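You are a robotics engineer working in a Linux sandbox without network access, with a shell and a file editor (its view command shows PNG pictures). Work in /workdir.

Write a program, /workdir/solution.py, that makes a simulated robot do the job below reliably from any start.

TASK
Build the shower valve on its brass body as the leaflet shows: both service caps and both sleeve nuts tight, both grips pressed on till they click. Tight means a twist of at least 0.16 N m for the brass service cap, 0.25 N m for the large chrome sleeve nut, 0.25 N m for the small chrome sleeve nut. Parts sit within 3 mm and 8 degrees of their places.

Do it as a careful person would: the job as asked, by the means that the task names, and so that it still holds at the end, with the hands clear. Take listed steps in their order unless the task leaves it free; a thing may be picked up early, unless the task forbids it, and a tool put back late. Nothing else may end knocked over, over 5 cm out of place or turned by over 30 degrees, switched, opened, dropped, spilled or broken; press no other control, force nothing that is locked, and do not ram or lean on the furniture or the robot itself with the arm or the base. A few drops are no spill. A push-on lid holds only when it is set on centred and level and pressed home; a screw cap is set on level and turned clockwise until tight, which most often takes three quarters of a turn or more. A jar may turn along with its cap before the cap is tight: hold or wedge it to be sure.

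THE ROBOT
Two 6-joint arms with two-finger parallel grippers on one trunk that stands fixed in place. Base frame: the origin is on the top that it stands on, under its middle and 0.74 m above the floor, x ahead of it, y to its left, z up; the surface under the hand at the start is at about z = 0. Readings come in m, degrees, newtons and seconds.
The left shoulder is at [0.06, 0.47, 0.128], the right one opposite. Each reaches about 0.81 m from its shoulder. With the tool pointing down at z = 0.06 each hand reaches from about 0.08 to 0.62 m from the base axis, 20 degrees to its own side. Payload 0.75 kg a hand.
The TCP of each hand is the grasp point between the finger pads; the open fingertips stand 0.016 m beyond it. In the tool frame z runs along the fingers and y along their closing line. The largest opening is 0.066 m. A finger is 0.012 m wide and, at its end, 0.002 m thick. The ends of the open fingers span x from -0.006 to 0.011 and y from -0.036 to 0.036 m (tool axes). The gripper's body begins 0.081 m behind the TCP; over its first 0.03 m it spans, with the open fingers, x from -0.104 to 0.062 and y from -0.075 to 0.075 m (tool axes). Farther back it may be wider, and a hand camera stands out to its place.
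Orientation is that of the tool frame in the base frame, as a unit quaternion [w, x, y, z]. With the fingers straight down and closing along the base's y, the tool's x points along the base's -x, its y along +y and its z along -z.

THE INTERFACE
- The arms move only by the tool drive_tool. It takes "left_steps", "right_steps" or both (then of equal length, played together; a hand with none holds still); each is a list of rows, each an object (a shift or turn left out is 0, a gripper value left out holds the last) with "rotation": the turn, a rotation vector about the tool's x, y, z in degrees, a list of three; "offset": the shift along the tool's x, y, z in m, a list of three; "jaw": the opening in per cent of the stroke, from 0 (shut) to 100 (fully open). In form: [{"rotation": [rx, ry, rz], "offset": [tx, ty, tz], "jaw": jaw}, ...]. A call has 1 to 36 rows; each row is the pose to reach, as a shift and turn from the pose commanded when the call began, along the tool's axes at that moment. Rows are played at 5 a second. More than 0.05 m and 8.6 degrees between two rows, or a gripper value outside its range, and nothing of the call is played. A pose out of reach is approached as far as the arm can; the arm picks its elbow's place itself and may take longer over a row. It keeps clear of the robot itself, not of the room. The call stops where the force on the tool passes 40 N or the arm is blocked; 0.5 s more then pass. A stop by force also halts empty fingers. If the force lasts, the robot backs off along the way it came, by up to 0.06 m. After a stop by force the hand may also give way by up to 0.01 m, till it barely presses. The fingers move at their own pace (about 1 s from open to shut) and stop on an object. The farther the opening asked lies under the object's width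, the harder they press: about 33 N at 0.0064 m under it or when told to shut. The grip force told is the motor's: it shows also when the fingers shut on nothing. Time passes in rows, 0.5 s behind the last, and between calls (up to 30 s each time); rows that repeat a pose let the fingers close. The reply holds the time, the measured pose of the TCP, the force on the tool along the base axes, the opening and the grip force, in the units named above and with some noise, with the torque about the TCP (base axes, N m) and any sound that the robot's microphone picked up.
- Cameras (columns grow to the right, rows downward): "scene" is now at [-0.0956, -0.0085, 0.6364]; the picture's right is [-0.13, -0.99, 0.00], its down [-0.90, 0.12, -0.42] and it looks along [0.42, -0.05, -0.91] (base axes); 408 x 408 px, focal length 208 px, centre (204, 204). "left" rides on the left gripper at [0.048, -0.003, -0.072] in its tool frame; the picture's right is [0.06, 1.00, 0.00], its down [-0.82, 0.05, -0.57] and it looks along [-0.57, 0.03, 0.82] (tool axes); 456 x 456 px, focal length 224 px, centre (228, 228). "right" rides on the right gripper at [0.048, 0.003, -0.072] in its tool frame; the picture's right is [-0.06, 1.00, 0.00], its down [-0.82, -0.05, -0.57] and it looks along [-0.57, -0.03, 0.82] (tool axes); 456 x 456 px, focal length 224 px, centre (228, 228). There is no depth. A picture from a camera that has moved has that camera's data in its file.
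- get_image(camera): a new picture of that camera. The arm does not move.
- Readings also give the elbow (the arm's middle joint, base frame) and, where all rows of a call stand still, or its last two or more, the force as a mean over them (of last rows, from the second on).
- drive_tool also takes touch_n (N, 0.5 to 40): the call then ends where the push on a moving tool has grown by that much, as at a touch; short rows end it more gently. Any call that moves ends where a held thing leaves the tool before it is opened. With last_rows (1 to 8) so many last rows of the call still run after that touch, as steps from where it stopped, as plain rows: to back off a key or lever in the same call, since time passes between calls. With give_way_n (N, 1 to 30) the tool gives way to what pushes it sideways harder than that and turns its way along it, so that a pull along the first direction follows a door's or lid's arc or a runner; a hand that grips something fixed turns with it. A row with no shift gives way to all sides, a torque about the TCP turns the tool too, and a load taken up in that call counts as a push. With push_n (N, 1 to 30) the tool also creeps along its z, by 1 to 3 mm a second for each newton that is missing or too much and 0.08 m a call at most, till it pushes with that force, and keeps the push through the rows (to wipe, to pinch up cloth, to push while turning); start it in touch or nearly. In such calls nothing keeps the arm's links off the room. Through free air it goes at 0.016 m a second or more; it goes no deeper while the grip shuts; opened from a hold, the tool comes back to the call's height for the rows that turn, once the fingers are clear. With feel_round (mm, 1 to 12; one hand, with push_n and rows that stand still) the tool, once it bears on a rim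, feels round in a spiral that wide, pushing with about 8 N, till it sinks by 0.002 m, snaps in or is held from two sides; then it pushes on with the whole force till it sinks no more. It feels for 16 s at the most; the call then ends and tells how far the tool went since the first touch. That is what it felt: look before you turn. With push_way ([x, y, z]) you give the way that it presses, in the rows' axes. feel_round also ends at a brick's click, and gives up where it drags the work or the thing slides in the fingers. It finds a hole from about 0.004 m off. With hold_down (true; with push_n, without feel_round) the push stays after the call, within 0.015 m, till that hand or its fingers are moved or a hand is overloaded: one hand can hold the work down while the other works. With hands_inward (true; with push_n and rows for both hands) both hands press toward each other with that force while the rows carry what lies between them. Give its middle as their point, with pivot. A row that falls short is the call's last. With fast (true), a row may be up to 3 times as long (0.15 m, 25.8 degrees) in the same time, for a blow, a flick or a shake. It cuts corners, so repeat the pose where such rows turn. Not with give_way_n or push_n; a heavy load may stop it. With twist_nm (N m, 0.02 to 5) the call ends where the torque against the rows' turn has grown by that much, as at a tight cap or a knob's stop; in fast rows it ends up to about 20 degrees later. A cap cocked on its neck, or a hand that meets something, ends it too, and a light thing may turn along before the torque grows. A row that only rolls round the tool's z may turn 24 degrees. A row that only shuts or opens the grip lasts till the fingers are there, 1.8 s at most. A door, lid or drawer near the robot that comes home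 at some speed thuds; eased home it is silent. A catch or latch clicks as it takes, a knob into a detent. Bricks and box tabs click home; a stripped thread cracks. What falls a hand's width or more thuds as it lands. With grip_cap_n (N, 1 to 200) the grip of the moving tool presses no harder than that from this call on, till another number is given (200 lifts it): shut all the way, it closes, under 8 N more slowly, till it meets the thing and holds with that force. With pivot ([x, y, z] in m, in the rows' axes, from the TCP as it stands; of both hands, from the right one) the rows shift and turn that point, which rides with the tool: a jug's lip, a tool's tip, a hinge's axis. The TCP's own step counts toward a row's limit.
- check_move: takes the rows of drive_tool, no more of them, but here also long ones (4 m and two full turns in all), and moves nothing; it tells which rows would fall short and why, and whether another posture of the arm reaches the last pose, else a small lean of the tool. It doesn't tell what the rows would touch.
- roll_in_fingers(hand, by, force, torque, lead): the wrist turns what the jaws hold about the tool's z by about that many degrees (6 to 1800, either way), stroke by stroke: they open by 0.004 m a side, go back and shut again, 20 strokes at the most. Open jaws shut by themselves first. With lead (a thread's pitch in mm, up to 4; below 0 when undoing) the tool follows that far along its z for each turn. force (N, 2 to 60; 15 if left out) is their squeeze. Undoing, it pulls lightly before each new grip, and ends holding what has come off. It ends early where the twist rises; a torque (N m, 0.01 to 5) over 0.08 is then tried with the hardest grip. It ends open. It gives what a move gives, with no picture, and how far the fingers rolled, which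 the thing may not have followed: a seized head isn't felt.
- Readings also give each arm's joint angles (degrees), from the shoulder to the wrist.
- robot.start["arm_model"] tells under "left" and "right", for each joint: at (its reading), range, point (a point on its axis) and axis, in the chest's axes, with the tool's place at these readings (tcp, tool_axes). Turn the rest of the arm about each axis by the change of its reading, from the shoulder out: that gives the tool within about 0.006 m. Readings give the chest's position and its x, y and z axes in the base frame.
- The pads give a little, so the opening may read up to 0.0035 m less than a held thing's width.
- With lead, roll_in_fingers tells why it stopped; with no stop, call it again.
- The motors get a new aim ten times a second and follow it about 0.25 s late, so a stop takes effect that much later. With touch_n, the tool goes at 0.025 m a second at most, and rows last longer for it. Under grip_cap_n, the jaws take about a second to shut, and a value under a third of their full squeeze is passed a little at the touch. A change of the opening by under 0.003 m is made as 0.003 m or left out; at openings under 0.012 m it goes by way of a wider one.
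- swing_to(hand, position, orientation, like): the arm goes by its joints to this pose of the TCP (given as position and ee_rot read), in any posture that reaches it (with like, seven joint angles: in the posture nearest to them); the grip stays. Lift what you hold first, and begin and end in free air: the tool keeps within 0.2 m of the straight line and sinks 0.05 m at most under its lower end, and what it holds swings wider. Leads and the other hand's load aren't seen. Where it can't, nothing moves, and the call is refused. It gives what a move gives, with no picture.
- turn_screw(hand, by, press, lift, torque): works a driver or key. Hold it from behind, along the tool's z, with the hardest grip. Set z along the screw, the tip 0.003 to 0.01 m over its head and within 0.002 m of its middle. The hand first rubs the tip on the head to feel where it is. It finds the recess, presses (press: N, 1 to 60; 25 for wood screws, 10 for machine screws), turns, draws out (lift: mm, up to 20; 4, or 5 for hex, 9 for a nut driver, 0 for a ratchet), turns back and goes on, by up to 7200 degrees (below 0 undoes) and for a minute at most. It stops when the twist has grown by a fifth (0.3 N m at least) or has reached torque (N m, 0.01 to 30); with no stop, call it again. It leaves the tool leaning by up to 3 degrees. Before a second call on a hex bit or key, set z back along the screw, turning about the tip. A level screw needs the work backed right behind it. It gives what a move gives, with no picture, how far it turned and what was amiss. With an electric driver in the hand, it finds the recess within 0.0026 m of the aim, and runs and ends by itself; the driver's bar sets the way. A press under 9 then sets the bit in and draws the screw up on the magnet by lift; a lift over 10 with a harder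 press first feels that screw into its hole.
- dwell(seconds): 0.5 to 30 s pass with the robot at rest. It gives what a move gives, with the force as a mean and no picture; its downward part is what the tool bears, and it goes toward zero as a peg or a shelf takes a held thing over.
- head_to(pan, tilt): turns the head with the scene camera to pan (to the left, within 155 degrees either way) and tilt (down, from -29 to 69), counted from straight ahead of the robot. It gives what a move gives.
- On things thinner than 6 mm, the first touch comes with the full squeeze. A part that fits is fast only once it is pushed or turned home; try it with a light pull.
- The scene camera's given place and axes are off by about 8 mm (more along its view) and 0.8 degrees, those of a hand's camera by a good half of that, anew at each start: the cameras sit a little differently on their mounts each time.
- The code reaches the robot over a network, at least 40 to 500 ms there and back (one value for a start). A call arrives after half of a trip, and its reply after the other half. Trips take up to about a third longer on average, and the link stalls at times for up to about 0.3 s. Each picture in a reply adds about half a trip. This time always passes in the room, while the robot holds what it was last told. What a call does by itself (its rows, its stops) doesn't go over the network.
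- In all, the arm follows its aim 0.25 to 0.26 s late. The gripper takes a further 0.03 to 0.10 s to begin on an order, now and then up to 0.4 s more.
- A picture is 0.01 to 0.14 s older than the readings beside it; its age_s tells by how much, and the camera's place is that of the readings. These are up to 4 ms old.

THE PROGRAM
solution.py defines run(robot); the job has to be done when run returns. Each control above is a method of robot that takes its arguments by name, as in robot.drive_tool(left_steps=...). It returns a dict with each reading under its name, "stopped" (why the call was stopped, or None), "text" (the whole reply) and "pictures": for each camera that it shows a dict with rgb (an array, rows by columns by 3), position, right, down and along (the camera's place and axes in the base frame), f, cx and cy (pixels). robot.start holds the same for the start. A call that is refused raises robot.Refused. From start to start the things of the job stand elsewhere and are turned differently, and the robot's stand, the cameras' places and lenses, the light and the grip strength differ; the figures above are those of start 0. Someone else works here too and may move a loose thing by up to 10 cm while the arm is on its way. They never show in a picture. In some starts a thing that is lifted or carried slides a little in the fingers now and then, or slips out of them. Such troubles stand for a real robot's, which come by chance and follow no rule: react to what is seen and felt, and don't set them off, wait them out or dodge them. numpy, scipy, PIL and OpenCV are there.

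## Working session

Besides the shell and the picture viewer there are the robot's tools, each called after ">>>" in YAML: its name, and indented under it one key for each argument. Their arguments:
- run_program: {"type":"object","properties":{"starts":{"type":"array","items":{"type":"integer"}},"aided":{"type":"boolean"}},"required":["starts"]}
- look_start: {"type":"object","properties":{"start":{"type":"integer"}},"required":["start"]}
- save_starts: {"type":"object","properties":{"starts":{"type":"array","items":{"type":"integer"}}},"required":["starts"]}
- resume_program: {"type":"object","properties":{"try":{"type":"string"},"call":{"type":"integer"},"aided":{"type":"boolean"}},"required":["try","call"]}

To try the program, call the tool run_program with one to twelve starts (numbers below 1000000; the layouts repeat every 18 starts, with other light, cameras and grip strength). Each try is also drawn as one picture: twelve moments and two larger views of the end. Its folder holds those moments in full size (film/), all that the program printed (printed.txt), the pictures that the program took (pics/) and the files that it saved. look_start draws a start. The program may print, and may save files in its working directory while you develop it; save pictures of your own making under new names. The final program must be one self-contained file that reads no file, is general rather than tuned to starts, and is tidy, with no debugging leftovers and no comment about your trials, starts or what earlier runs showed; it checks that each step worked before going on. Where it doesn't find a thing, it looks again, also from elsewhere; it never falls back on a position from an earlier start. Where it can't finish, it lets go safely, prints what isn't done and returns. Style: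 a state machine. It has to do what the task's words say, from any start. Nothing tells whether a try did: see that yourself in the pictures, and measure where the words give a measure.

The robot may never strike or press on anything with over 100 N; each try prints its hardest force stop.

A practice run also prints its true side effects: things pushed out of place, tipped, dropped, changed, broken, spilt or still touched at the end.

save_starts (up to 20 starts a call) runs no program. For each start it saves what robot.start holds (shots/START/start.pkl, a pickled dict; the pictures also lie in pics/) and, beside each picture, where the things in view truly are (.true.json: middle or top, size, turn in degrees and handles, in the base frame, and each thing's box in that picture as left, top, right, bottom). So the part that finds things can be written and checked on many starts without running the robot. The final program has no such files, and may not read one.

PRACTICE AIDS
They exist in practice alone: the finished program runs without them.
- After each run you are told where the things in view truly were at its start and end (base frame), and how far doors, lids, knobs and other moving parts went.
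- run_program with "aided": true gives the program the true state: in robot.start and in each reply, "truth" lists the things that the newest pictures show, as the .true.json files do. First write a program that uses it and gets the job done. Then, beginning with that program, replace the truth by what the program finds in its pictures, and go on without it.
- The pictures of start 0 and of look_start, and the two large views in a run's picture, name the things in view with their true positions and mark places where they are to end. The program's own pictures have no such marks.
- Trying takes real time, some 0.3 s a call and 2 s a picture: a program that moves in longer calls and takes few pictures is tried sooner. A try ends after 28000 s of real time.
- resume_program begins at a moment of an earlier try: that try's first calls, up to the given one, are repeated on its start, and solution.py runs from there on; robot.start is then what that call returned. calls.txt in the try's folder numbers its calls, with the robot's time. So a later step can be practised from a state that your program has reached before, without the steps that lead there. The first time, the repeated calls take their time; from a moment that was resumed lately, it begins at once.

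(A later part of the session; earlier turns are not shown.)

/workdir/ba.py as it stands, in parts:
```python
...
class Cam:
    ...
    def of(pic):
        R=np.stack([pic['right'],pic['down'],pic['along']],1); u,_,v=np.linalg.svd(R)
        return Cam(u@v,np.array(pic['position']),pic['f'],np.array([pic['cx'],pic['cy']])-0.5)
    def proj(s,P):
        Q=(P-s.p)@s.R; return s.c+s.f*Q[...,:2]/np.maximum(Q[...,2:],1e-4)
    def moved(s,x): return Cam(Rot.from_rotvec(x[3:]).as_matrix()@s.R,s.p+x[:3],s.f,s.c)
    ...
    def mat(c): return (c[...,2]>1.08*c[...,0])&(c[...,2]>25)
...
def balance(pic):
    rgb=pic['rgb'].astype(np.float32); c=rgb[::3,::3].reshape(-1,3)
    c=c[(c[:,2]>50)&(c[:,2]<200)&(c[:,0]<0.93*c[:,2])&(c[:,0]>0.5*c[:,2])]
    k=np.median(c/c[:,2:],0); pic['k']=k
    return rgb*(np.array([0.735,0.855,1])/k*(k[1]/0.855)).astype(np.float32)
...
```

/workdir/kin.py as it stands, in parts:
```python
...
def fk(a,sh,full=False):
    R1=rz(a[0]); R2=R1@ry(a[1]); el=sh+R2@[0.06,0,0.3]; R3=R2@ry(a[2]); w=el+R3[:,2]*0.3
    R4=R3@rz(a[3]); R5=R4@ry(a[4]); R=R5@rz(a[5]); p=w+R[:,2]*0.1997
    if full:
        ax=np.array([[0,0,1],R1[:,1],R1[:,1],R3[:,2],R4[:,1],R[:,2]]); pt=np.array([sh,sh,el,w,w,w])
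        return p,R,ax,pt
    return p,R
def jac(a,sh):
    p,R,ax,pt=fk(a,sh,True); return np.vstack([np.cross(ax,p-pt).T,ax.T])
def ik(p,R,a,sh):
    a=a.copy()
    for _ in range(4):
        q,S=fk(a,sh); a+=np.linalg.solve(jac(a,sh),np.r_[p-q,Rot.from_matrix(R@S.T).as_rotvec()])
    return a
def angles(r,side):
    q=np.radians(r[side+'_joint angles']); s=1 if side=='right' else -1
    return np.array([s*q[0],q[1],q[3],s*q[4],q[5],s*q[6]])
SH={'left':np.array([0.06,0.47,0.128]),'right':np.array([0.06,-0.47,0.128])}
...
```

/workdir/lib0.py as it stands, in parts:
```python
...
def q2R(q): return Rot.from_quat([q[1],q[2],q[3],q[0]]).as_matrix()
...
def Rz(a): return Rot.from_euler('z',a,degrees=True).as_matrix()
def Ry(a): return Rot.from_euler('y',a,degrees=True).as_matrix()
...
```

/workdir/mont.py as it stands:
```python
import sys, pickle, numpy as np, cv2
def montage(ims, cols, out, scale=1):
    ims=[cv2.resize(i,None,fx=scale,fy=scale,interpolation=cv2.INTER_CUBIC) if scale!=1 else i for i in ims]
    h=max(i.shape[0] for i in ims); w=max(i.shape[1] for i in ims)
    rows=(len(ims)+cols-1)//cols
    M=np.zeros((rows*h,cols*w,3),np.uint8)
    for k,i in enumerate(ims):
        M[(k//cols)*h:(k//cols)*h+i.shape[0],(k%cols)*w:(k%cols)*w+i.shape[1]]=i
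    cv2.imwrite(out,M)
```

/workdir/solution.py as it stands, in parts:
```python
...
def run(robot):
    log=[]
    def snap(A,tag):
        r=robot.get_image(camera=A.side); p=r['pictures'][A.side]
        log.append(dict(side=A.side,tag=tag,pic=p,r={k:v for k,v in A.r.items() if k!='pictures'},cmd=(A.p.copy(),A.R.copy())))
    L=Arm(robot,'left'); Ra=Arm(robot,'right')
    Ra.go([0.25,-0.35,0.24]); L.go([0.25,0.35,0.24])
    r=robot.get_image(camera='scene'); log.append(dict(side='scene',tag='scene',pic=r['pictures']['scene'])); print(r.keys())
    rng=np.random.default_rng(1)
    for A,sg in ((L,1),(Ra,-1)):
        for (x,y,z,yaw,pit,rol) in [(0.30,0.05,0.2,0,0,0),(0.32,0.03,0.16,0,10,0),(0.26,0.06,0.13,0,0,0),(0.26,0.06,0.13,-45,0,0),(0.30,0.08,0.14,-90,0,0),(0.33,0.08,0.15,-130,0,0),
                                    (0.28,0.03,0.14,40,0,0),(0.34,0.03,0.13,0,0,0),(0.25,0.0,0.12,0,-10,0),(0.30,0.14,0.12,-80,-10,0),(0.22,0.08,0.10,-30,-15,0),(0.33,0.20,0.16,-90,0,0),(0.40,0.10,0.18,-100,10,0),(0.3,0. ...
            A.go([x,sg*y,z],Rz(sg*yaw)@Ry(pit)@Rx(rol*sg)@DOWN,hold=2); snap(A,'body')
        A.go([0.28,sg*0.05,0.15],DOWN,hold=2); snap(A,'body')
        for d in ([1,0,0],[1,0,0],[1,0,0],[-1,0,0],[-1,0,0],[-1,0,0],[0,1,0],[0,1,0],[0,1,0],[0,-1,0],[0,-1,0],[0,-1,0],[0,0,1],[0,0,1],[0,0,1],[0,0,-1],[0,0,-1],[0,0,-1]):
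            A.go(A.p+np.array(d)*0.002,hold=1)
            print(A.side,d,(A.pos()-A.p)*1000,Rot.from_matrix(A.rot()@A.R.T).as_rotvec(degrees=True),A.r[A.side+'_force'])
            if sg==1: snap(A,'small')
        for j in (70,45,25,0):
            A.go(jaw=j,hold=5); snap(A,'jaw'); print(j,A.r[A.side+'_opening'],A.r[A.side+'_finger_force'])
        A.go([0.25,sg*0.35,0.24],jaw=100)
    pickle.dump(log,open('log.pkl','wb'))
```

```bash
cd /workdir; sed -i 's/\[0.06,0,0.3\]/[0.05955,0,0.3]/' kin.py; cat > cal.py <<'E'
from kin import *
V=[e for e in pickle.load(open('ba.pkl','rb'))]
for e in V:
    side=e['side']; a=angles(e['r'],side); p=np.array(e['r'][side+'_position']); R=q2R(e['r'][side+'_ee_rot']); c=Cam.of(e['pic'])
    e['m']=(R.T@(c.p-p),Rot.from_matrix(R.T@c.R)); e['a']=ik(p,R,a,SH[side]); e['p']=p
    e['C']=Cam(**e['cam']); e['c0']=c
def grav(a,sh):
    p,R,ax,pt=fk(a,sh,True); el=pt[2]; w=pt[3]
    ms=[(0.8,sh+(el-sh)*0.65,2),(0.8,el+(w-el)*0.55,3),(0.7,w+R[:,2]*0.09+R[:,0]*0.005,6)]
    t=np.zeros(6)
    for m,c,k in ms: t[:k]+=(np.cross(c-pt[:k],[0,0,-9.81*m])*ax[:k]).sum(1)
    return t
for st in (0,1,2):
    E=[e for e in V if e['st']==st]; mount={}
    for side in SH:
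        ee=[e for e in E if e['side']==side]
        mount[side]=(np.mean([e['m'][0] for e in ee],0),Rot.concatenate([e['m'][1] for e in ee]).mean().as_matrix())
        for e in ee: e['a']=ik(e['c0'].p-e['c0'].R@mount[side][1].T@mount[side][0],e['c0'].R@mount[side][1].T,e['a'],SH[side]); e['t']=grav(e['a'],SH[side])
    U=[e for e in E if e['tag']=='body' and e['n']>110]
    def res(x,U):
        out=[]
        for e in U:
            y=x[4:20] if e['side']=='left' else x[20:36]; t,Rm=mount[e['side']]
            a=e['a']+np.radians(y[:6]); a[1:5]+=np.radians(y[12:16]*e['t'][1:5])
            p,R=fk(a,SH[e['side']]); cp=p+R@(t+y[6:9]/1000); cR=R@Rot.from_rotvec(np.radians(y[9:12])).as_matrix()@Rm
            Rb=Rz(x[2]); mp=Rb@e['C'].p*x[3]+[x[0],x[1],0]; mR=Rb@e['C'].R
            out.append(np.r_[(mp-cp)*1000,Rot.from_matrix(mR@cR.T).as_rotvec(degrees=True)])
        return np.array(out)
    pr=np.array([3]*6+[4]*3+[0.6]*3+[1,1,3,3])
    f=lambda x:np.r_[(res(x,U)/[1,1,1,.3,.3,.3]).ravel(),x[4:20]/pr*0.5,x[20:]/pr*0.5]
    x=least_squares(f,np.r_[0.27,0,0,1,np.zeros(32)],loss='soft_l1').x
    np.set_printoptions(precision=2)
    print(st,x[:2]*1000,x[2],x[3]); print(x[4:20]); print(x[20:]); print(res(x,U).std(0))
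    if st==0:
        for e,r in zip(E,res(x,E)): print(e['side'][0],e['tag'],e['n'],r,np.degrees(e['a']).round().astype(int),e['t'][1:5])
E
python3 cal.py
```

```text
0 [247.48   0.51] -0.75750605717599 1.0480069344894638
[-1.11 -1.39  1.01  1.45 -0.77 -1.17  4.37 -2.13  3.06  0.15  0.33 -0.01  0.12 -0.22  1.21  1.19]
[-2.2  -0.61  1.    4.41  3.49 -0.97 -0.35 -5.86  0.13 -0.57  0.11  0.05  0.01 -0.39 -0.16  1.11]
[0.37 0.29 0.57 0.08 0.08 0.1 ]
l body 206 [ 0.52 -0.27 -0.6   0.02 -0.05  0.03] [-60  25  59   0  95 -60] [ 6.94  3.33  0.03 -0.01]
l body 217 [-0.06 -0.06  0.4   0.04  0.02  0.08] [-56  37  47  -8 101 -57] [ 7.82  3.26  0.12 -0.07]
l body 197 [-0.2  -0.03 -0.09  0.08 -0.02 -0.  ] [-64  22  80   0  79 -64] [ 6.54  3.26  0.03 -0.02]
l body 147 [ 0.11 -0.03  0.12 -0.01  0.08  0.03] [-64  22  80   0  79 -19] [ 6.53  3.24  0.01 -0.04]
l body 137 [ 0.14  0.03 -0.33  0.02  0.08  0.02] [-58  22  78   0  81  31] [ 6.56  3.26 -0.02 -0.04]
l body 90 [-0.12 -0.77 -0.54  0.11  0.06 -0.03] [-55  24  72   0  85  74] [ 6.8   3.33 -0.03 -0.01]
l body 170 [ 0.34 -0.05  0.19  0.02  0.1   0.01] [ -63   27   67    0   85 -104] [7.13 3.35 0.03 0.01]
l body 104 [ 0.11  0.78 -0.   -0.13 -0.1  -0.02] [-57  35  57   0  88 -58] [ 7.7   3.33  0.03 -0.02]
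l body 191 [-0.15  0.15  0.51 -0.05 -0.07 -0.07] [-72  30  69  10  79 -73] [ 7.35  3.32 -0.07  0.01]
l body 98 [ 1.09  0.27 -0.64  0.01  0.29  0.08] [-52   8 103  -5  61  30] [5.17 3.21 0.03 0.06]
l body 170 [-0.25 -0.26  0.36 -0.    0.1  -0.18] [-73   9 105  13  56 -49] [ 5.24  3.17 -0.08  0.08]
l body 94 [-20.44 -44.04  30.42   7.16  -1.98   2.54] [-45   5  97   0  78  45] [ 4.98  3.26 -0.02 -0.02]
l body 88 [ 0.28  0.83 -1.04 -0.18 -0.06 -0.05] [-50  36  45   8 104  51] [ 7.71  3.23 -0.11 -0.08]
l body 170 [-0.24  0.59 -0.79 -0.04 -0.2   0.06] [-58  33  39   2 124 -36] [ 7.2   2.99 -0.   -0.19]
l body 145 [-0.51  0.44  0.63  0.03  0.15 -0.07] [-78  17  89   0  75 -78] [ 6.08  3.21  0.03 -0.02]
l body 220 [ 0.32 -0.1  -0.43  0.04 -0.04  0.02] [-62  23  72   0  84 -62] [ 6.75  3.33  0.03 -0.01]
l small 221 [ 0.3  -0.05 -0.49  0.03 -0.04  0.02] [-62  23  72   0  84 -62] [ 6.76  3.33  0.03 -0.01]
l small 220 [ 0.22 -0.16  0.05  0.03 -0.03  0.01] [-62  24  72   0  84 -62] [ 6.79  3.33  0.03 -0.01]
l small 214 [ 0.16 -0.14 -0.17  0.04 -0.03  0.01] [-62  24  71   0  85 -62] [ 6.81  3.33  0.03 -0.01]
l small 215 [ 0.25 -0.15 -0.22  0.03 -0.01  0.01] [-62  24  71   0  85 -62] [ 6.81  3.33  0.03 -0.01]
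l small 220 [ 0.15 -0.16 -0.5   0.03 -0.03  0.  ] [-62  24  71   0  85 -62] [ 6.81  3.33  0.03 -0.01]
l small 221 [-0.07 -0.04 -0.24  0.03 -0.06  0.02] [-62  24  72   0  85 -62] [ 6.81  3.32  0.03 -0.02]
l small 216 [ 0.01 -0.18 -0.2   0.05 -0.04  0.03] [-62  24  72   0  84 -62] [ 6.8   3.32  0.03 -0.02]
l small 214 [-0.02  0.41 -0.33  0.02 -0.05  0.  ] [-62  24  73   0  84 -62] [ 6.8   3.31  0.03 -0.02]
l small 206 [ 0.1   0.22 -0.21  0.05 -0.02  0.02] [-62  24  73   0  84 -62] [ 6.78  3.3   0.03 -0.03]
l small 210 [ 0.02  0.34 -0.24  0.02 -0.03  0.02] [-62  24  73   0  84 -62] [ 6.78  3.3   0.03 -0.03]
l small 215 [ 0.1  -0.16 -0.24  0.04 -0.02 -0.01] [-62  24  73   0  84 -62] [ 6.78  3.31  0.03 -0.02]
l small 217 [ 0.1  -0.15 -0.05  0.05 -0.02  0.01] [-62  24  72   0  84 -62] [ 6.79  3.32  0.03 -0.02]
l small 218 [ 0.01 -0.1  -0.34  0.03 -0.02 -0.01] [-62  24  72   0  85 -62] [ 6.79  3.32  0.03 -0.02]
l small 221 [ 0.13  0.02 -0.47  0.03 -0.04  0.03] [-62  24  72   0  85 -62] [ 6.79  3.32  0.03 -0.02]
l small 219 [ 0.19  0.11 -0.32  0.02 -0.06  0.02] [-62  24  71   0  85 -62] [ 6.79  3.32  0.03 -0.02]
l small 222 [ 0.25  0.28 -0.32 -0.01 -0.05  0.02] [-62  24  71   0  85 -62] [ 6.79  3.32  0.03 -0.02]
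l small 223 [ 0.23 -0.15 -0.15  0.06 -0.01  0.  ] [-62  24  71   0  85 -62] [ 6.79  3.33  0.03 -0.02]
l small 222 [ 0.09  0.31 -0.34  0.   -0.05  0.02] [-62  24  71   0  85 -62] [ 6.8   3.33  0.03 -0.01]
l jaw 209 [-0.1  -0.08 -0.13  0.05 -0.03  0.01] [-62  24  72   0  85 -62] [ 6.79  3.32  0.03 -0.02]
l jaw 216 [-0.   -0.05 -0.12  0.02 -0.02  0.01] [-62  24  72   0  84 -62] [ 6.79  3.32  0.03 -0.02]
l jaw 214 [ 0.19  0.01 -0.37  0.05 -0.02 -0.  ] [-62  24  72   0  85 -62] [ 6.79  3.32  0.03 -0.02]
l jaw 213 [ 0.14 -0.08 -0.46  0.07 -0.03  0.  ] [-62  24  72   0  85 -62] [ 6.79  3.32  0.03 -0.02]
r body 233 [ 0.75  0.09  0.07  0.02  0.04 -0.13] [60 26 58  0 96 60] [ 6.98  3.32 -0.03 -0.02]
r body 212 [ 0.04  0.17 -0.12 -0.19  0.05 -0.1 ] [ 56  38  47   8 101  58] [ 7.82  3.26 -0.11 -0.08]
r body 183 [-0.32  0.03  0.53  0.1  -0.01  0.09] [64 22 80  0 79 64] [ 6.57  3.26 -0.03 -0.03]
r body 159 [-0.6   0.47  0.94 -0.03 -0.05  0.08] [64 22 80  0 79 19] [ 6.54  3.24 -0.01 -0.04]
r body 177 [-0.46 -0.15  0.31  0.   -0.05  0.08] [ 59  21  79   0  81 -31] [ 6.53  3.27  0.02 -0.04]
r body 131 [ 0.04 -0.59 -1.26  0.2   0.16 -0.03] [ 55  23  72   0  84 -74] [ 6.78  3.33  0.04 -0.01]
r body 140 [-0.46 -0.47  0.42  0.13 -0.04  0.04] [ 64  28  67  -1  85 103] [ 7.17  3.35 -0.03  0.01]
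r body 94 [-0.1   0.01 -0.25  0.01  0.05 -0.02] [58 35 56  0 88 58] [ 7.72  3.34 -0.03 -0.02]
r body 62 [-57.54 -27.8  -22.59   4.39 -10.99   6.01] [ 72  30  69 -10  79  73] [7.35 3.32 0.07 0.01]
r body 144 [-0.02  0.43  0.33 -0.01  0.05  0.2 ] [ 52   8 103   5  61 -30] [ 5.16  3.21 -0.03  0.06]
r body 90 [-43.74   4.1  -31.57  -0.11 -10.21  -0.35] [ 72   9 105 -13  55  49] [5.26 3.16 0.08 0.09]
r body 191 [ 0.47  0.18 -1.08 -0.12  0.03  0.14] [ 45   5  97   0  78 -45] [ 4.96  3.26  0.02 -0.02]
r body 127 [ 0.37 -0.31 -0.87  0.02 -0.04 -0.08] [ 50  37  44  -8 106 -51] [ 7.75  3.22  0.1  -0.09]
r body 211 [ 0.51 -0.06 -0.15 -0.12 -0.09 -0.26] [ 58  33  39  -2 124  36] [ 7.19  2.99  0.   -0.19]
r body 90 [-45.53 -14.01 -33.65   1.49  -8.73   2.56] [78 17 89  0 75 78] [ 6.08  3.21 -0.03 -0.02]
r body 213 [-0.24 -0.18  0.3   0.05 -0.02 -0.  ] [62 24 72  0 85 62] [ 6.79  3.32 -0.03 -0.02]
r jaw 201 [-0.24 -0.22  0.46  0.09  0.02 -0.02] [63 25 71  0 85 63] [ 6.86  3.31 -0.03 -0.02]
r jaw 195 [-0.32 -0.22  0.34  0.09 -0.01 -0.01] [63 25 71  0 85 63] [ 6.86  3.31 -0.03 -0.02]
r jaw 191 [-0.25 -0.26  0.3   0.11  0.01 -0.02] [63 25 71  0 85 63] [ 6.86  3.32 -0.03 -0.02]
r jaw 181 [-0.11 -0.48  0.29  0.17  0.05 -0.02] [63 25 71  0 85 63] [ 6.86  3.32 -0.03 -0.02]
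1 [297.79  50.14] -0.14240299525331812 1.0518840788879202
[-0.57  0.15 -0.38  1.35  0.99 -0.51 -1.68 -5.12  2.55 -0.27  0.12  0.06  0.01 -0.02  0.02  0.12]
[-0.09  0.1   0.88 -0.14  2.37 -1.54 -0.21 -4.09  1.95  0.27 -0.01  0.01  0.03 -0.45  0.69  1.75]
[0.58 0.48 0.56 0.12 0.12 0.1 ]
2 [251.32   5.47] 1.1458613382630374 1.050689556082972
[ 1.36 -1.66  1.38 -0.37  2.65 -1.24  0.56 -1.59  3.18 -0.01  0.09 -0.02  0.15 -0.38  1.31  1.21]
[ 0.27 -0.05 -0.22  2.63 -2.29 -0.18 -5.93 -7.61  3.16  0.12 -0.17  0.09  0.02 -0.01  0.47  0.49]
[0.54 0.32 0.48 0.07 0.14 0.07]
```

```bash
cd /workdir
cat > fr.py <<'E'
from kin import *
np.set_printoptions(precision=2)
V=[e for e in pickle.load(open('ba.pkl','rb'))]
for st in (0,1):
  D=[];T=[]
  for e in V:
    if e['st']!=st or e['side']!='left': continue
    side=e['side']; a=angles(e['r'],side); a=ik(np.array(e['r'][side+'_position']),q2R(e['r'][side+'_ee_rot']),a,SH[side])
    ac=ik(*e['cmd'],a,SH[side]); tau=jac(a,SH[side]).T@np.r_[e['r'][side+'_force'],e['r'][side+'_torque']]
    if st==0 and e['tag']!='jaw': print(e['tag'][0],np.degrees(a),np.degrees(ac-a),tau)
    if e['tag']=='small': D.append(ac-a); T.append(tau)
  D=np.array(D);T=np.array(T)
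  print('kp',np.array([np.polyfit(D[:,j],T[:,j],1)[0] for j in range(6)]))
E
python3 fr.py; python3 - <<'E'
import json
for s in range(18):
    th={}
    for c in ('scene','left','right'):
        for t in json.load(open(f'/workdir/shots/{s}/pics/000_{c}.true.json'))['things']:
            th[(t['name'],tuple(t['centre']))]=t
    ab={'brass service cap':'cap','check valve holder':'H','flow cartridge':'fc','flow grip':'fg','green check valve':'cv','large chrome sleeve nut':'LN','leaflet':'L','mesh strainer':'st','red stop ring':'ring','small chrome sleeve nut':'sn','temperature grip':'tg','thermostat cartridge':'tc'}
    print(s,' '.join(f"{ab[k[0]]}({k[1][0]*100:.0f},{k[1][1]*100:.0f})"+(f"{t['yaw']:.0f}" if ab[k[0]] in 'HL' else '') for k,t in sorted(th.items())))
E
```

```text
b [-60.29  25.36  59.33  -0.01  95.05 -60.29] [ 0.04  0.64 -0.73  0.01  0.34  0.04] [ 0.57  0.96  3.62  0.15  2.58 -0.  ]
b [-56.16  37.47  46.98  -8.41 100.86 -57.48] [-0.03  0.31 -0.14 -0.04 -0.    0.09] [-0.21  1.26  3.77  0.23  3.07 -0.06]
b [-64.02  21.58  80.48   0.05  78.81 -63.69] [ 0.03 -0.86 -0.08 -0.05  0.07 -0.31] [ 0.26 -0.24 -3.77  0.05 -2.61  0.01]
b [-64.04  21.55  80.51   0.22  78.9  -19.53] [ 0.05 -0.83 -0.11 -0.22 -0.02  0.53] [ 0.5   1.1  -0.15  0.13 -0.85 -0.04]
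b [-58.42  21.48  78.56   0.21  81.07  31.38] [ 0.03 -0.77 -0.08 -0.21 -0.25  0.23] [-0.35  1.22 -0.46 -0.25 -0.91 -0.04]
b [-55.36  23.37  72.05  -0.    84.58  74.33] [ 0.05  0.46 -0.41  0.   -0.05  0.36] [0.01 0.35 2.02 0.08 1.54 0.01]
b [ -63.33   27.49   67.24    0.2    85.02 -103.48] [-0.11  0.41 -0.26 -0.2   0.1   0.04] [0.2  0.94 3.28 0.1  2.18 0.02]
b [-57.46  34.87  56.74  -0.1   88.46 -57.69] [-0.06  0.35 -0.23  0.1  -0.18  0.16] [-0.17  1.33  3.5   0.    2.58 -0.01]
b [-71.74  30.46  68.9    9.69  78.82 -73.13] [ 0.03 -1.27  0.39 -0.01 -0.3  -0.26] [-0.4  -0.33 -3.82  0.07 -2.91 -0.01]
b [-51.62   7.54 102.92  -5.34  61.16  30.43] [-0.04 -0.65  0.08 -0.05  0.25  0.13] [ 0.31  0.18 -2.96  0.07 -2.21  0.01]
b [-72.59   8.76 105.08  12.92  55.45 -48.99] [ 0.15  0.62 -0.58 -0.7   0.11  0.55] [ 0.19  0.19  1.71 -0.18  0.94 -0.02]
b [-44.99   5.13  96.77  -0.23  78.21  44.74] [-0.01  0.39 -0.53  0.23  0.02  0.26] [-0.18  0.78  2.55 -0.14  1.15 -0.01]
b [-50.29  36.09  45.64   7.76 104.32  51.  ] [-0.14  0.77 -0.99  0.1   0.57  0.17] [ 0.34  1.44  3.78 -0.14  2.99  0.  ]
b [-57.81  32.52  39.15   2.37 123.69 -35.7 ] [-0.06 -1.32  0.2  -0.16 -0.27 -0.29] [-0.17  1.78  0.43 -0.05 -0.92 -0.02]
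b [-78.14  17.05  89.05   0.43  74.75 -78.03] [ 0.24 -0.95  0.32 -0.43 -0.22  0.12] [ 0.23 -0.08 -3.33  0.07 -2.19  0.01]
b [-62.23  23.27  72.3    0.25  84.16 -62.37] [-0.12  0.52 -0.59 -0.25  0.33  0.02] [-0.43  0.79  3.05 -0.1   1.92 -0.02]
s [-62.28  23.27  72.23   0.35  84.18 -62.2 ] [ 0.14  0.72 -0.83 -0.35  0.43  0.06] [0.61 0.68 3.2  0.35 2.12 0.02]
s [-62.14  23.64  71.61   0.41  84.53 -62.06] [ 0.21  0.56 -0.54 -0.41  0.2   0.14] [ 0.05  0.37  2.85  0.06  1.94 -0.  ]
s [-61.87  23.84  71.24   0.41  84.71 -61.8 ] [ 0.16  0.56 -0.49 -0.41  0.15  0.08] [-0.47  0.54  2.96 -0.12  2.   -0.01]
s [-61.86  23.85  71.22   0.41  84.71 -61.79] [-0.06  0.35 -0.15 -0.41  0.02 -0.14] [0.19 0.02 0.76 0.19 0.59 0.03]
s [-62.06  23.93  71.12   0.3   84.8  -61.98] [-0.08  0.07  0.28 -0.3  -0.18 -0.16] [-0.02 -0.86 -0.63  0.1  -0.08  0.04]
s [-62.32  23.95  71.34   0.31  84.8  -62.24] [-0.03 -0.16  0.37 -0.31 -0.31 -0.12] [ 0.3  -1.28 -2.02  0.19 -0.83  0.01]
s [-62.33  23.84  72.05   0.32  84.47 -62.24] [ 0.09 -0.42  0.27 -0.32 -0.2   0.  ] [-0.29 -0.79 -2.57 -0.04 -1.55  0.01]
s [-62.24  23.82  72.71   0.22  84.13 -62.15] [ 0.12 -0.78  0.2  -0.22 -0.08  0.03] [ 0.11 -0.17 -3.08  0.07 -2.27 -0.03]
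s [-62.16  23.74  73.28   0.28  84.   -62.08] [ 0.15 -1.07  0.21 -0.28 -0.16  0.07] [-0.08 -0.42 -3.72  0.02 -2.62 -0.02]
s [-62.16  23.74  73.25   0.28  84.03 -62.08] [ 0.03 -0.7  -0.35 -0.28  0.02 -0.05] [ 0.21  0.65 -1.04  0.15 -1.09  0.01]
s [-62.16  23.65  72.89   0.27  83.96 -62.07] [-0.09 -0.24 -0.58 -0.27  0.32 -0.17] [0.23 1.51 1.95 0.17 0.64 0.03]
s [-62.28  23.72  72.13   0.31  84.24 -62.2 ] [-0.07  0.07 -0.42 -0.31  0.25 -0.15] [-0.09  0.81  2.16 -0.03  1.16  0.02]
s [-62.32  23.72  71.77   0.26  84.76 -62.23] [-0.03  0.03 -0.38 -0.26  0.09 -0.12] [0.04 1.15 2.45 0.01 1.25 0.01]
s [-62.35  23.71  71.68   0.32  84.97 -62.26] [-0.01  0.01 -0.61 -0.32  0.25 -0.09] [0.33 1.26 2.3  0.2  1.07 0.03]
s [-62.31  23.62  71.28   0.21  85.25 -62.21] [-0.04  0.06 -0.54 -0.21  0.33 -0.14] [0.22 1.01 2.42 0.15 1.29 0.01]
s [-62.32  23.63  71.24   0.21  85.28 -62.22] [-0.04  0.08 -0.17 -0.21 -0.06 -0.14] [ 0.13 -0.2   0.08  0.09  0.3   0.  ]
s [-62.31  23.67  71.27   0.26  85.05 -62.22] [-0.04  0.08  0.12 -0.26 -0.2  -0.14] [ 0.18 -1.09 -1.29  0.11 -0.35  0.02]
s [-62.35  23.73  71.36   0.31  84.76 -62.26] [-0.01  0.07  0.35 -0.31 -0.26 -0.09] [ 0.02 -1.1  -1.85  0.07 -0.79  0.03]
kp [ -33.71   20.2  -304.77    5.09  275.39   -7.  ]
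kp [   7.78   63.8  -282.3    36.05  275.07   -1.48]
0 cap(43,15) cap(44,35) H(22,22)-90 fc(28,-47) fg(10,-17) cv(29,17) LN(21,-36) L(60,0)-90 st(18,-4) st(46,-5) ring(34,20) sn(45,3) tg(32,-37) tc(41,-23)
1 cap(15,34) cap(48,18) H(27,27)-90 fc(13,-10) fg(39,-38) cv(34,25) cv(45,33) LN(47,-10) L(64,3)-87 st(35,33) st(40,32) ring(18,16) sn(19,8) tg(38,-26) tc(37,-14)
2 cap(14,27) cap(47,22) H(22,22)-90 fc(18,-33) fg(29,-39) cv(32,42) LN(30,-19) L(60,-8)-91 st(16,15) st(44,13) ring(32,23) sn(36,-31) tg(45,-31) tc(43,6)
3 cap(39,42) cap(48,21) H(27,27)-90 fc(47,-1) fg(52,-32) cv(43,22) cv(44,32) LN(11,-24) L(63,3)-90 st(27,44) st(33,42) ring(54,33) sn(24,-28) tg(38,-17) tc(37,-24)
4 cap(13,14) cap(46,20) H(27,27)-90 fc(33,-9) fg(9,0) cv(24,9) cv(34,33) LN(31,-17) L(66,2)-90 st(51,21) st(51,1) ring(58,34) sn(49,-30) tg(42,-12) tc(16,-35)
5 cap(6,25) cap(23,16) H(17,22)-90 fc(36,2) fg(26,-30) cv(36,22) cv(38,27) LN(36,-40) L(54,2)-90 ring(18,36) sn(17,-20) tg(34,-18) tc(8,5)
6 cap(28,42) cap(48,46) H(22,32)-90 fc(39,-13) fg(20,-37) cv(33,25) LN(36,-34) L(58,6)-89 st(19,21) st(39,27) ring(34,-7) sn(4,-10) tg(39,-21) tc(23,-22)
7 cap(36,24) cap(42,34) H(27,27)-90 fc(20,-34) fg(55,-39) cv(32,34) LN(28,-12) L(65,5)-90 st(20,6) sn(18,-19) tg(35,-16) tc(41,-28)
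8 cap(29,52) cap(49,51) H(27,37)-90 fc(31,-35) fg(34,-22) cv(31,-3) cv(47,10) LN(25,-7) L(66,12)-92 st(19,19) st(45,58) ring(39,32) sn(38,-7) tg(48,-1) tc(17,-15)
9 cap(15,21) cap(44,24) H(27,27)-90 fc(48,-0) fg(41,-15) cv(39,36) LN(44,-30) L(65,8)-90 st(21,34) st(35,50) ring(37,22) sn(14,-30) tg(20,-41) tc(13,-17)
10 cap(29,28) cap(31,6) H(22,12)-90 fc(45,-19) fg(20,-35) cv(38,9) LN(32,-36) L(60,-2)-93 st(40,24) st(48,26) ring(45,31) sn(22,-29) tg(18,-10) tc(38,-25)
11 cap(21,15) cap(41,29) H(27,27)-90 fc(48,-0) fg(17,-30) cv(22,-10) LN(56,-16) L(64,14)-87 st(24,5) ring(34,23) sn(32,-14) tg(10,2) tc(39,-37)
12 cap(29,36) cap(37,9) H(27,17)-90 fc(19,-6) fg(29,-47) LN(40,-22) L(65,4)-92 st(32,8) st(41,37) ring(19,27) sn(47,-5) tg(37,-40) tc(18,-37)
13 cap(16,31) cap(28,11) H(19,15)-99 fc(34,-43) fg(37,-15) cv(36,11) LN(19,-24) L(56,-7)-93 st(35,-0) ring(39,17) sn(22,-34) tg(7,-9) tc(30,-24)
14 cap(18,1) cap(57,20) H(22,22)-90 fc(13,-7) fg(40,-37) cv(44,13) LN(27,-30) L(58,-6)-87 st(30,15) st(41,32) ring(12,33) sn(35,-25) tg(30,-17) tc(15,-18)
15 cap(36,42) cap(48,27) H(22,22)-90 fc(47,-44) fg(39,-33) cv(28,21) LN(44,-21) L(62,2)-89 st(30,36) st(46,-10) ring(42,17) sn(31,-35) tg(21,-19) tc(23,-34)
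16 cap(19,25) cap(22,10) H(27,27)-90 fc(47,-12) fg(22,-26) cv(22,17) cv(36,34) LN(27,-38) L(65,12)-94 st(37,20) ring(24,39) sn(38,-17) tg(40,-27) tc(49,12)
17 cap(24,33) cap(39,17) H(27,17)-90 fc(44,-40) fg(30,-20) cv(21,6) LN(13,-15) L(63,-11)-84 st(38,10) st(46,4) ring(47,-17) sn(20,-22) tg(37,-28) tc(24,-42)
```

```bash
cd /workdir; cat > ports.py <<'E'
from kin import *
from mont import montage
V=[e for e in pickle.load(open('ba.pkl','rb')) if e['tag']=='body' and e['n']>145]
K=1.05
for e in V:
    e['C']=Cam(**e['cam']); e['C'].p=e['C'].p*K; e['rgb']=balance(e['pic']); e['g']=np.log(e['rgb'][...,0]+e['rgb'][...,1]+30)
    e['dark']=cv2.dilate((cv2.blur(e['rgb'].max(2),(15,15))<30).astype(np.uint8),np.ones((21,21)))
ims=[]
th=np.linspace(0,2*np.pi,72,endpoint=False); U=np.c_[np.cos(th),np.sin(th),0*th]
for name,c,rr in (('th',(0.001,0,0.065),(0.010,0.026)),('hot',(0.001,0.078,0.055),(0.005,0.017)),('cold',(0.001,-0.078,0.055),(0.005,0.017)),('flow',(0.09,0,0.065),(0.007,0.021))):
    rs=np.arange(*rr,0.0002)
    def prof(c):
        P=np.array(c)+rs[:,None,None]*U; out=[]
        for e in V:
            u=e['C'].proj(P).astype(np.float32)
            if u.min()<1 or u.max()>454 or cv2.remap(e['dark'],u[...,0],u[...,1],cv2.INTER_NEAREST).mean()>0.02: continue
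            out.append(cv2.remap(e['g'],u[...,0],u[...,1],cv2.INTER_LINEAR).mean(1))
        return np.mean(out,0)
    sc=lambda c:(np.gradient(prof(c))**2).sum()
    c=np.array(c)
    best=max(((sc(c+[dx,0,dz]),dx,dz) for dx in np.arange(-0.006,0.0061,0.0015) for dz in np.arange(-0.012,0.016,0.002))); c=c+[best[1],0,best[2]]
    from scipy.optimize import minimize
    c=minimize(lambda x:-sc(x/1000),c*1000,method='Nelder-Mead',options=dict(xatol=0.02,fatol=1e-6,initial_simplex=c*1000+np.vstack([np.zeros(3),np.eye(3)]))).x/1000
    g=np.gradient(prof(c)); print(name,c*1000,[(round(float(rs[i])*1000,1),round(float(g[i]),3)) for i in range(1,len(g)-1) if abs(g[i])>0.015 and abs(g[i])>=max(abs(g[i-1]),abs(g[i+1]))])
    G=np.stack(np.meshgrid(np.arange(-200,200)*0.00015,np.arange(-200,200)*0.00015,[0]),-1)[:,:,0]+c
    ims.append(np.median([cv2.remap(e['rgb'],*e['C'].proj(G).astype(np.float32).transpose(2,0,1),cv2.INTER_LINEAR) for e in V],0).clip(0,255).astype(np.uint8)[...,::-1])
V=pickle.load(open('ba.pkl','rb'))
for st,side in ((0,'left'),(0,'right'),(2,'left'),(1,'right')):
    m=np.percentile([e['pic']['rgb'] for e in V if e['st']==st and e['side']==side and e['tag']=='body'],80,axis=0).astype(np.uint8)
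    ims.append(m[56:,28:428,::-1])
montage(ims,4,'v/a.png')
E
python3 ports.py
```

```text
th [ 3.3732 -0.228  72.139 ] [(16.0, 0.108), (20.8, -0.038)]
hot [ 6.8637 72.5002 65.4073] [(13.8, 0.02)]
cold [  3.1781 -70.5458  62.3817] [(8.2, 0.128), (11.6, -0.042)]
flow [88.3883 -0.4094 68.5524] [(12.6, 0.092), (16.6, -0.026)]
```

View /workdir/v/a.png

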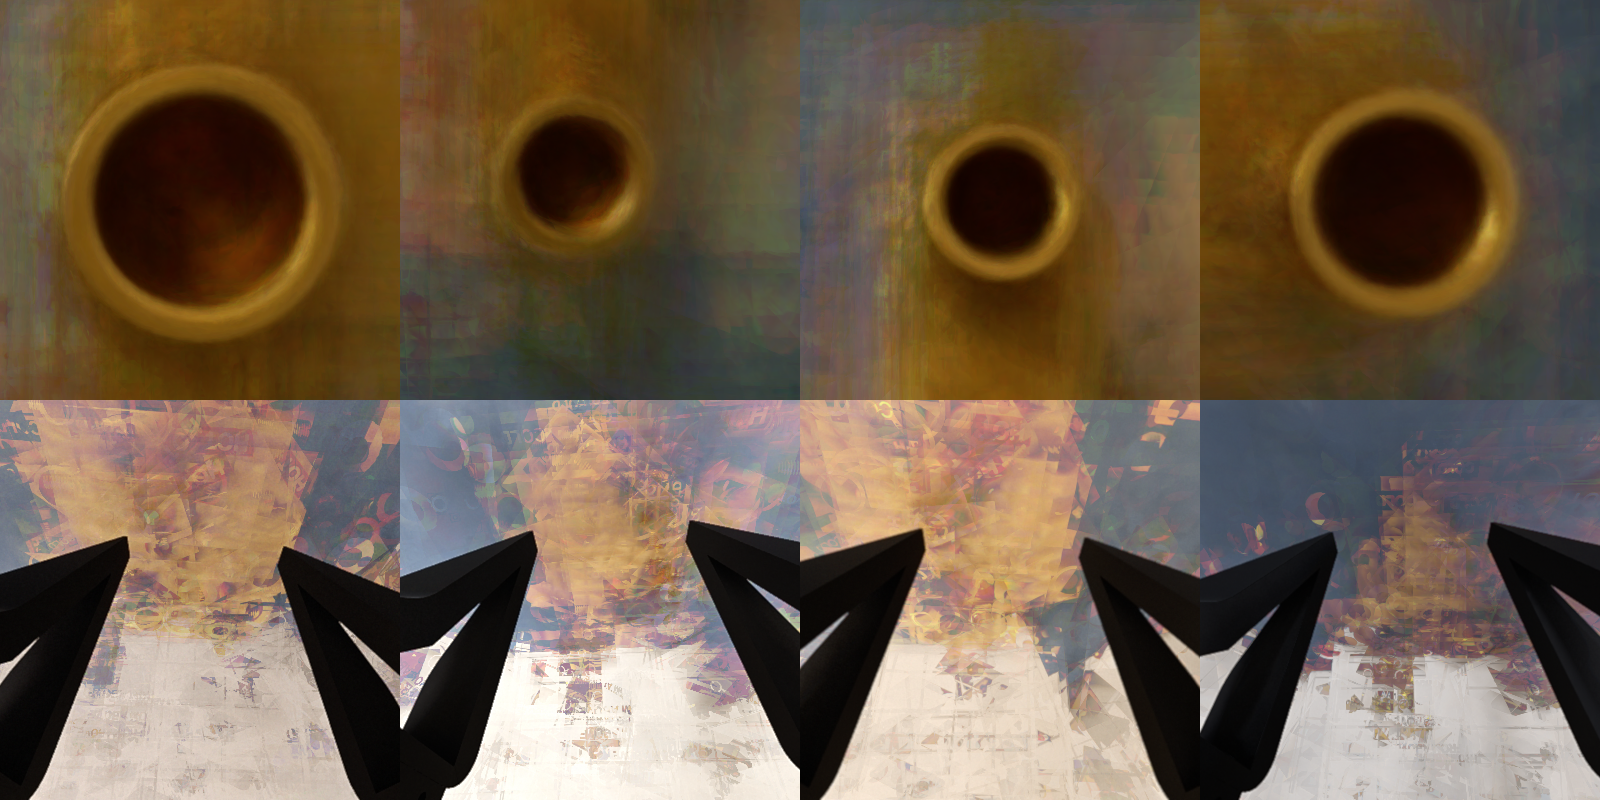

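```bash
cd /workdir; cat > fing.py <<'E'
from kin import *
from mont import montage
V=pickle.load(open('ba.pkl','rb'))
PRI={(0,'left'):[4.37,-2.13,3.06,0.15,0.33,-0.01],(0,'right'):[-0.35,-5.86,0.13,-0.57,0.11,0.05],(1,'left'):[-1.68,-5.12,2.55,-0.27,0.12,0.06],(1,'right'):[-0.21,-4.09,1.95,0.27,-0.01,0.01],(2,'left'):[0.56,-1.59,3.18,0,0.09,-0.02],(2,'right'):[-5.93,-7.61,3.16,0.12,-0.17,0.09]}
S=[];cams=[]
for k,(st,side) in enumerate(PRI):
    E=[e for e in V if e['st']==st and e['side']==side]
    t=np.mean([q2R(e['r'][side+'_ee_rot']).T@(e['pic']['position']-e['r'][side+'_position']) for e in E],0)
    Rm=Rot.concatenate([Rot.from_matrix(q2R(e['r'][side+'_ee_rot']).T@Cam.of(e['pic']).R) for e in E]).mean().as_matrix()
    print(st,side,t*1000,Rot.from_matrix(Rm).as_rotvec(degrees=True))
    cams.append(Cam(Rm,t,224.1,np.array([227.5,227.5])))
    S.append((k,0.066,np.percentile([e['pic']['rgb'].max(2) for e in E if e['tag']=='body'],70,axis=0).astype(np.float32)))
    for e in [e for e in E if e['tag']=='jaw'][:3]: S.append((k,e['r'][side+'_opening'],e['pic']['rgb'].max(2).astype(np.float32)))
def corners(g,cam,op):
    dark=(cv2.GaussianBlur(g,(0,0),0.7)<42).astype(np.uint8); dark=cv2.morphologyEx(dark,cv2.MORPH_OPEN,np.ones((3,3)))
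    out=[]
    for sg in (-1,1):
        n,lab=cv2.connectedComponents(dark); m=lab==lab[290,5 if sg<0 else 450]
        ys,xs=np.nonzero(m); i=np.argmin(ys+sg*xs*0.3); out.append((xs[i],ys[i]))
    return np.array(out,float)
def pts(m,op,sg):
    P=m.reshape(4,3)/1000+[0,op/2,0]; P=P*[1,sg,1]
    return np.vstack([P[i]+(P[i+1]-P[i])*np.linspace(a,b,n)[:,None] for i,a,b,n in ((0,0,0.9,14),(1,0.2,0.8,6),(2,0.1,1,14))]),np.repeat(np.diff(P,axis=0),(14,6,14),0)
m=np.array([11,13,-9, 6,1,16, -6,0,16, -13,0,-9.])
X=np.zeros((6,6)); P0=np.array(list(PRI.values()))
mv=lambda k,x:cams[k].moved(np.r_[x[:3]/1000,np.radians(x[3:])])
for k in range(6):
    g=S[4*k][2]; c=corners(g,cams[k],0.066)
    X[k,:3]=least_squares(lambda x:(mv(k,np.r_[x,P0[k,3:]]).proj(np.array([[.006,-.034,.016],[.006,.034,.016]]))-c).ravel(),np.zeros(3)).x; X[k,3:]=P0[k,3:]
print(X)
for rng in (14,10,6,4,3,2,2):
    obs=[]
    for k,op,g in S:
        cam=mv(k,X[k])
        for sg in (-1,1):
            P,T=pts(m,op,sg); u=cam.proj(P); t=cam.proj(P+T*1e-3)-u; t/=np.linalg.norm(t,axis=1,keepdims=True); n=np.c_[t[:,1],-t[:,0]]*-sg
            s=np.arange(-rng-2,rng+2.01,0.5); Y=(u[:,None]+s[None,:,None]*n[:,None]).astype(np.float32)
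            v=cv2.remap(g,Y[...,0],Y[...,1],cv2.INTER_LINEAR); gr=v[:,4:]+v[:,3:-1]-v[:,1:-3]-v[:,:-4]; gr*=(v[:,:-4]<50)
            i=gr[:,1:-1].argmax(1)+1; r=np.arange(len(u)); d=s[2+i]+0.25*np.clip((gr[r,i-1]-gr[r,i+1])/np.minimum(gr[r,i-1]-2*gr[r,i]+gr[r,i+1],-1e-6),-1,1)
            ok=gr[r,i]>35; obs.append((k,op,sg,ok,(u+d[:,None]*n)[ok],n[ok]))
    def f(x):
        mm=x[:12]; XX=x[12:].reshape(6,6); cs=[mv(k,XX[k]) for k in range(6)]
        e=np.concatenate([((cs[k].proj(pts(mm,op,sg)[0][ok])-M)*n).sum(1)*(1 if op>0.06 else 0.5) for k,op,sg,ok,M,n in obs])
        return np.r_[e,((XX-P0)/[3,6,3,.3,.3,2]).ravel()*0.3,(mm[[2,11]]+9)*3,(mm[7])*1,(mm[8]-16)*0.3]
    x=least_squares(f,np.r_[m,X.ravel()],loss='soft_l1',f_scale=0.3).x; m=x[:12]; X=x[12:].reshape(6,6)
print(m.reshape(4,3)); print(X); print(X-P0); print(np.median(abs(f(x))))
ims=[]
for k,op,g in S[:4]+S[16:20]:
    im=cv2.resize(np.dstack([g]*3).astype(np.uint8),None,fx=2,fy=2)
    for sg in (-1,1):
        for u in mv(k,X[k]).proj(pts(m,op,sg)[0]): cv2.circle(im,tuple((u*2+0.5).round().astype(int).tolist()),1,(0,255,0),-1)
    ims.append(im[330:630,130:780])
montage(ims,2,'v/a.png')
E
python3 fing.py
```

```text
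0 left [ 47.9852  -3.7664 -70.4442] [-28.0201 -26.4769  83.6494]
0 right [ 47.3004   2.5738 -72.6334] [-26.8253 -28.55    90.2499]
1 left [ 48.234   -3.0076 -70.7087] [-28.0504 -26.5034  83.6951]
1 right [ 47.5138   2.4998 -72.3654] [-26.8417 -28.5666  90.263 ]
2 left [ 48.5303  -3.0499 -70.4075] [-28.0813 -26.5139  83.5835]
2 right [ 47.5792   2.5449 -72.6066] [-26.8273 -28.5822  90.1623]
[[        2.0931        -1.1046         0.8987         0.15           0.33          -0.01  ]
 [   424128.4094   6272794.1499 -11201367.3874        -0.57           0.11           0.05  ]
 [       -4.0779        -4.8817         2.74          -0.27           0.12           0.06  ]
 [   473575.9695   6424993.2314 -11112769.5257         0.27          -0.01           0.01  ]
 [       -2.0234        -1.0032         2.3385         0.             0.09          -0.02  ]
 [       -7.7588        -7.0512         3.6468         0.12          -0.17           0.09  ]]
[[13.8663 13.2586 -8.9994]
 [ 9.3963  0.1998 16.3557]
 [-0.7194  0.0216 16.009 ]
 [-9.9145  2.5626 -9.0009]]
[[ 4.4792 -1.9509  1.5677 -0.0033  0.1115 -0.6185]
 [ 0.0197 -4.9305  0.0186 -0.3916  0.2416  0.2297]
 [-2.0046 -5.0024  3.9534 -0.4089  0.0321 -0.1394]
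 [ 0.3192 -3.8864  1.1126  0.2632 -0.0095  0.2894]
 [-0.0578 -1.1751  3.3075 -0.2085  0.0436  0.2651]
 [-5.9992 -6.6051  4.2554  0.2523  0.0695  0.2917]]
[[ 0.1092  0.1791 -1.4923 -0.1533 -0.2185 -0.6085]
 [ 0.3697  0.9295 -0.1114  0.1784  0.1316  0.1797]
 [-0.3246  0.1176  1.4034 -0.1389 -0.0879 -0.1994]
 [ 0.5292  0.2036 -0.8374 -0.0068  0.0005  0.2794]
 [-0.6178  0.4149  0.1275 -0.2085 -0.0464  0.2851]
 [-0.0692  1.0049  1.0954  0.1323  0.2395  0.2017]]
0.10045964580774895
```

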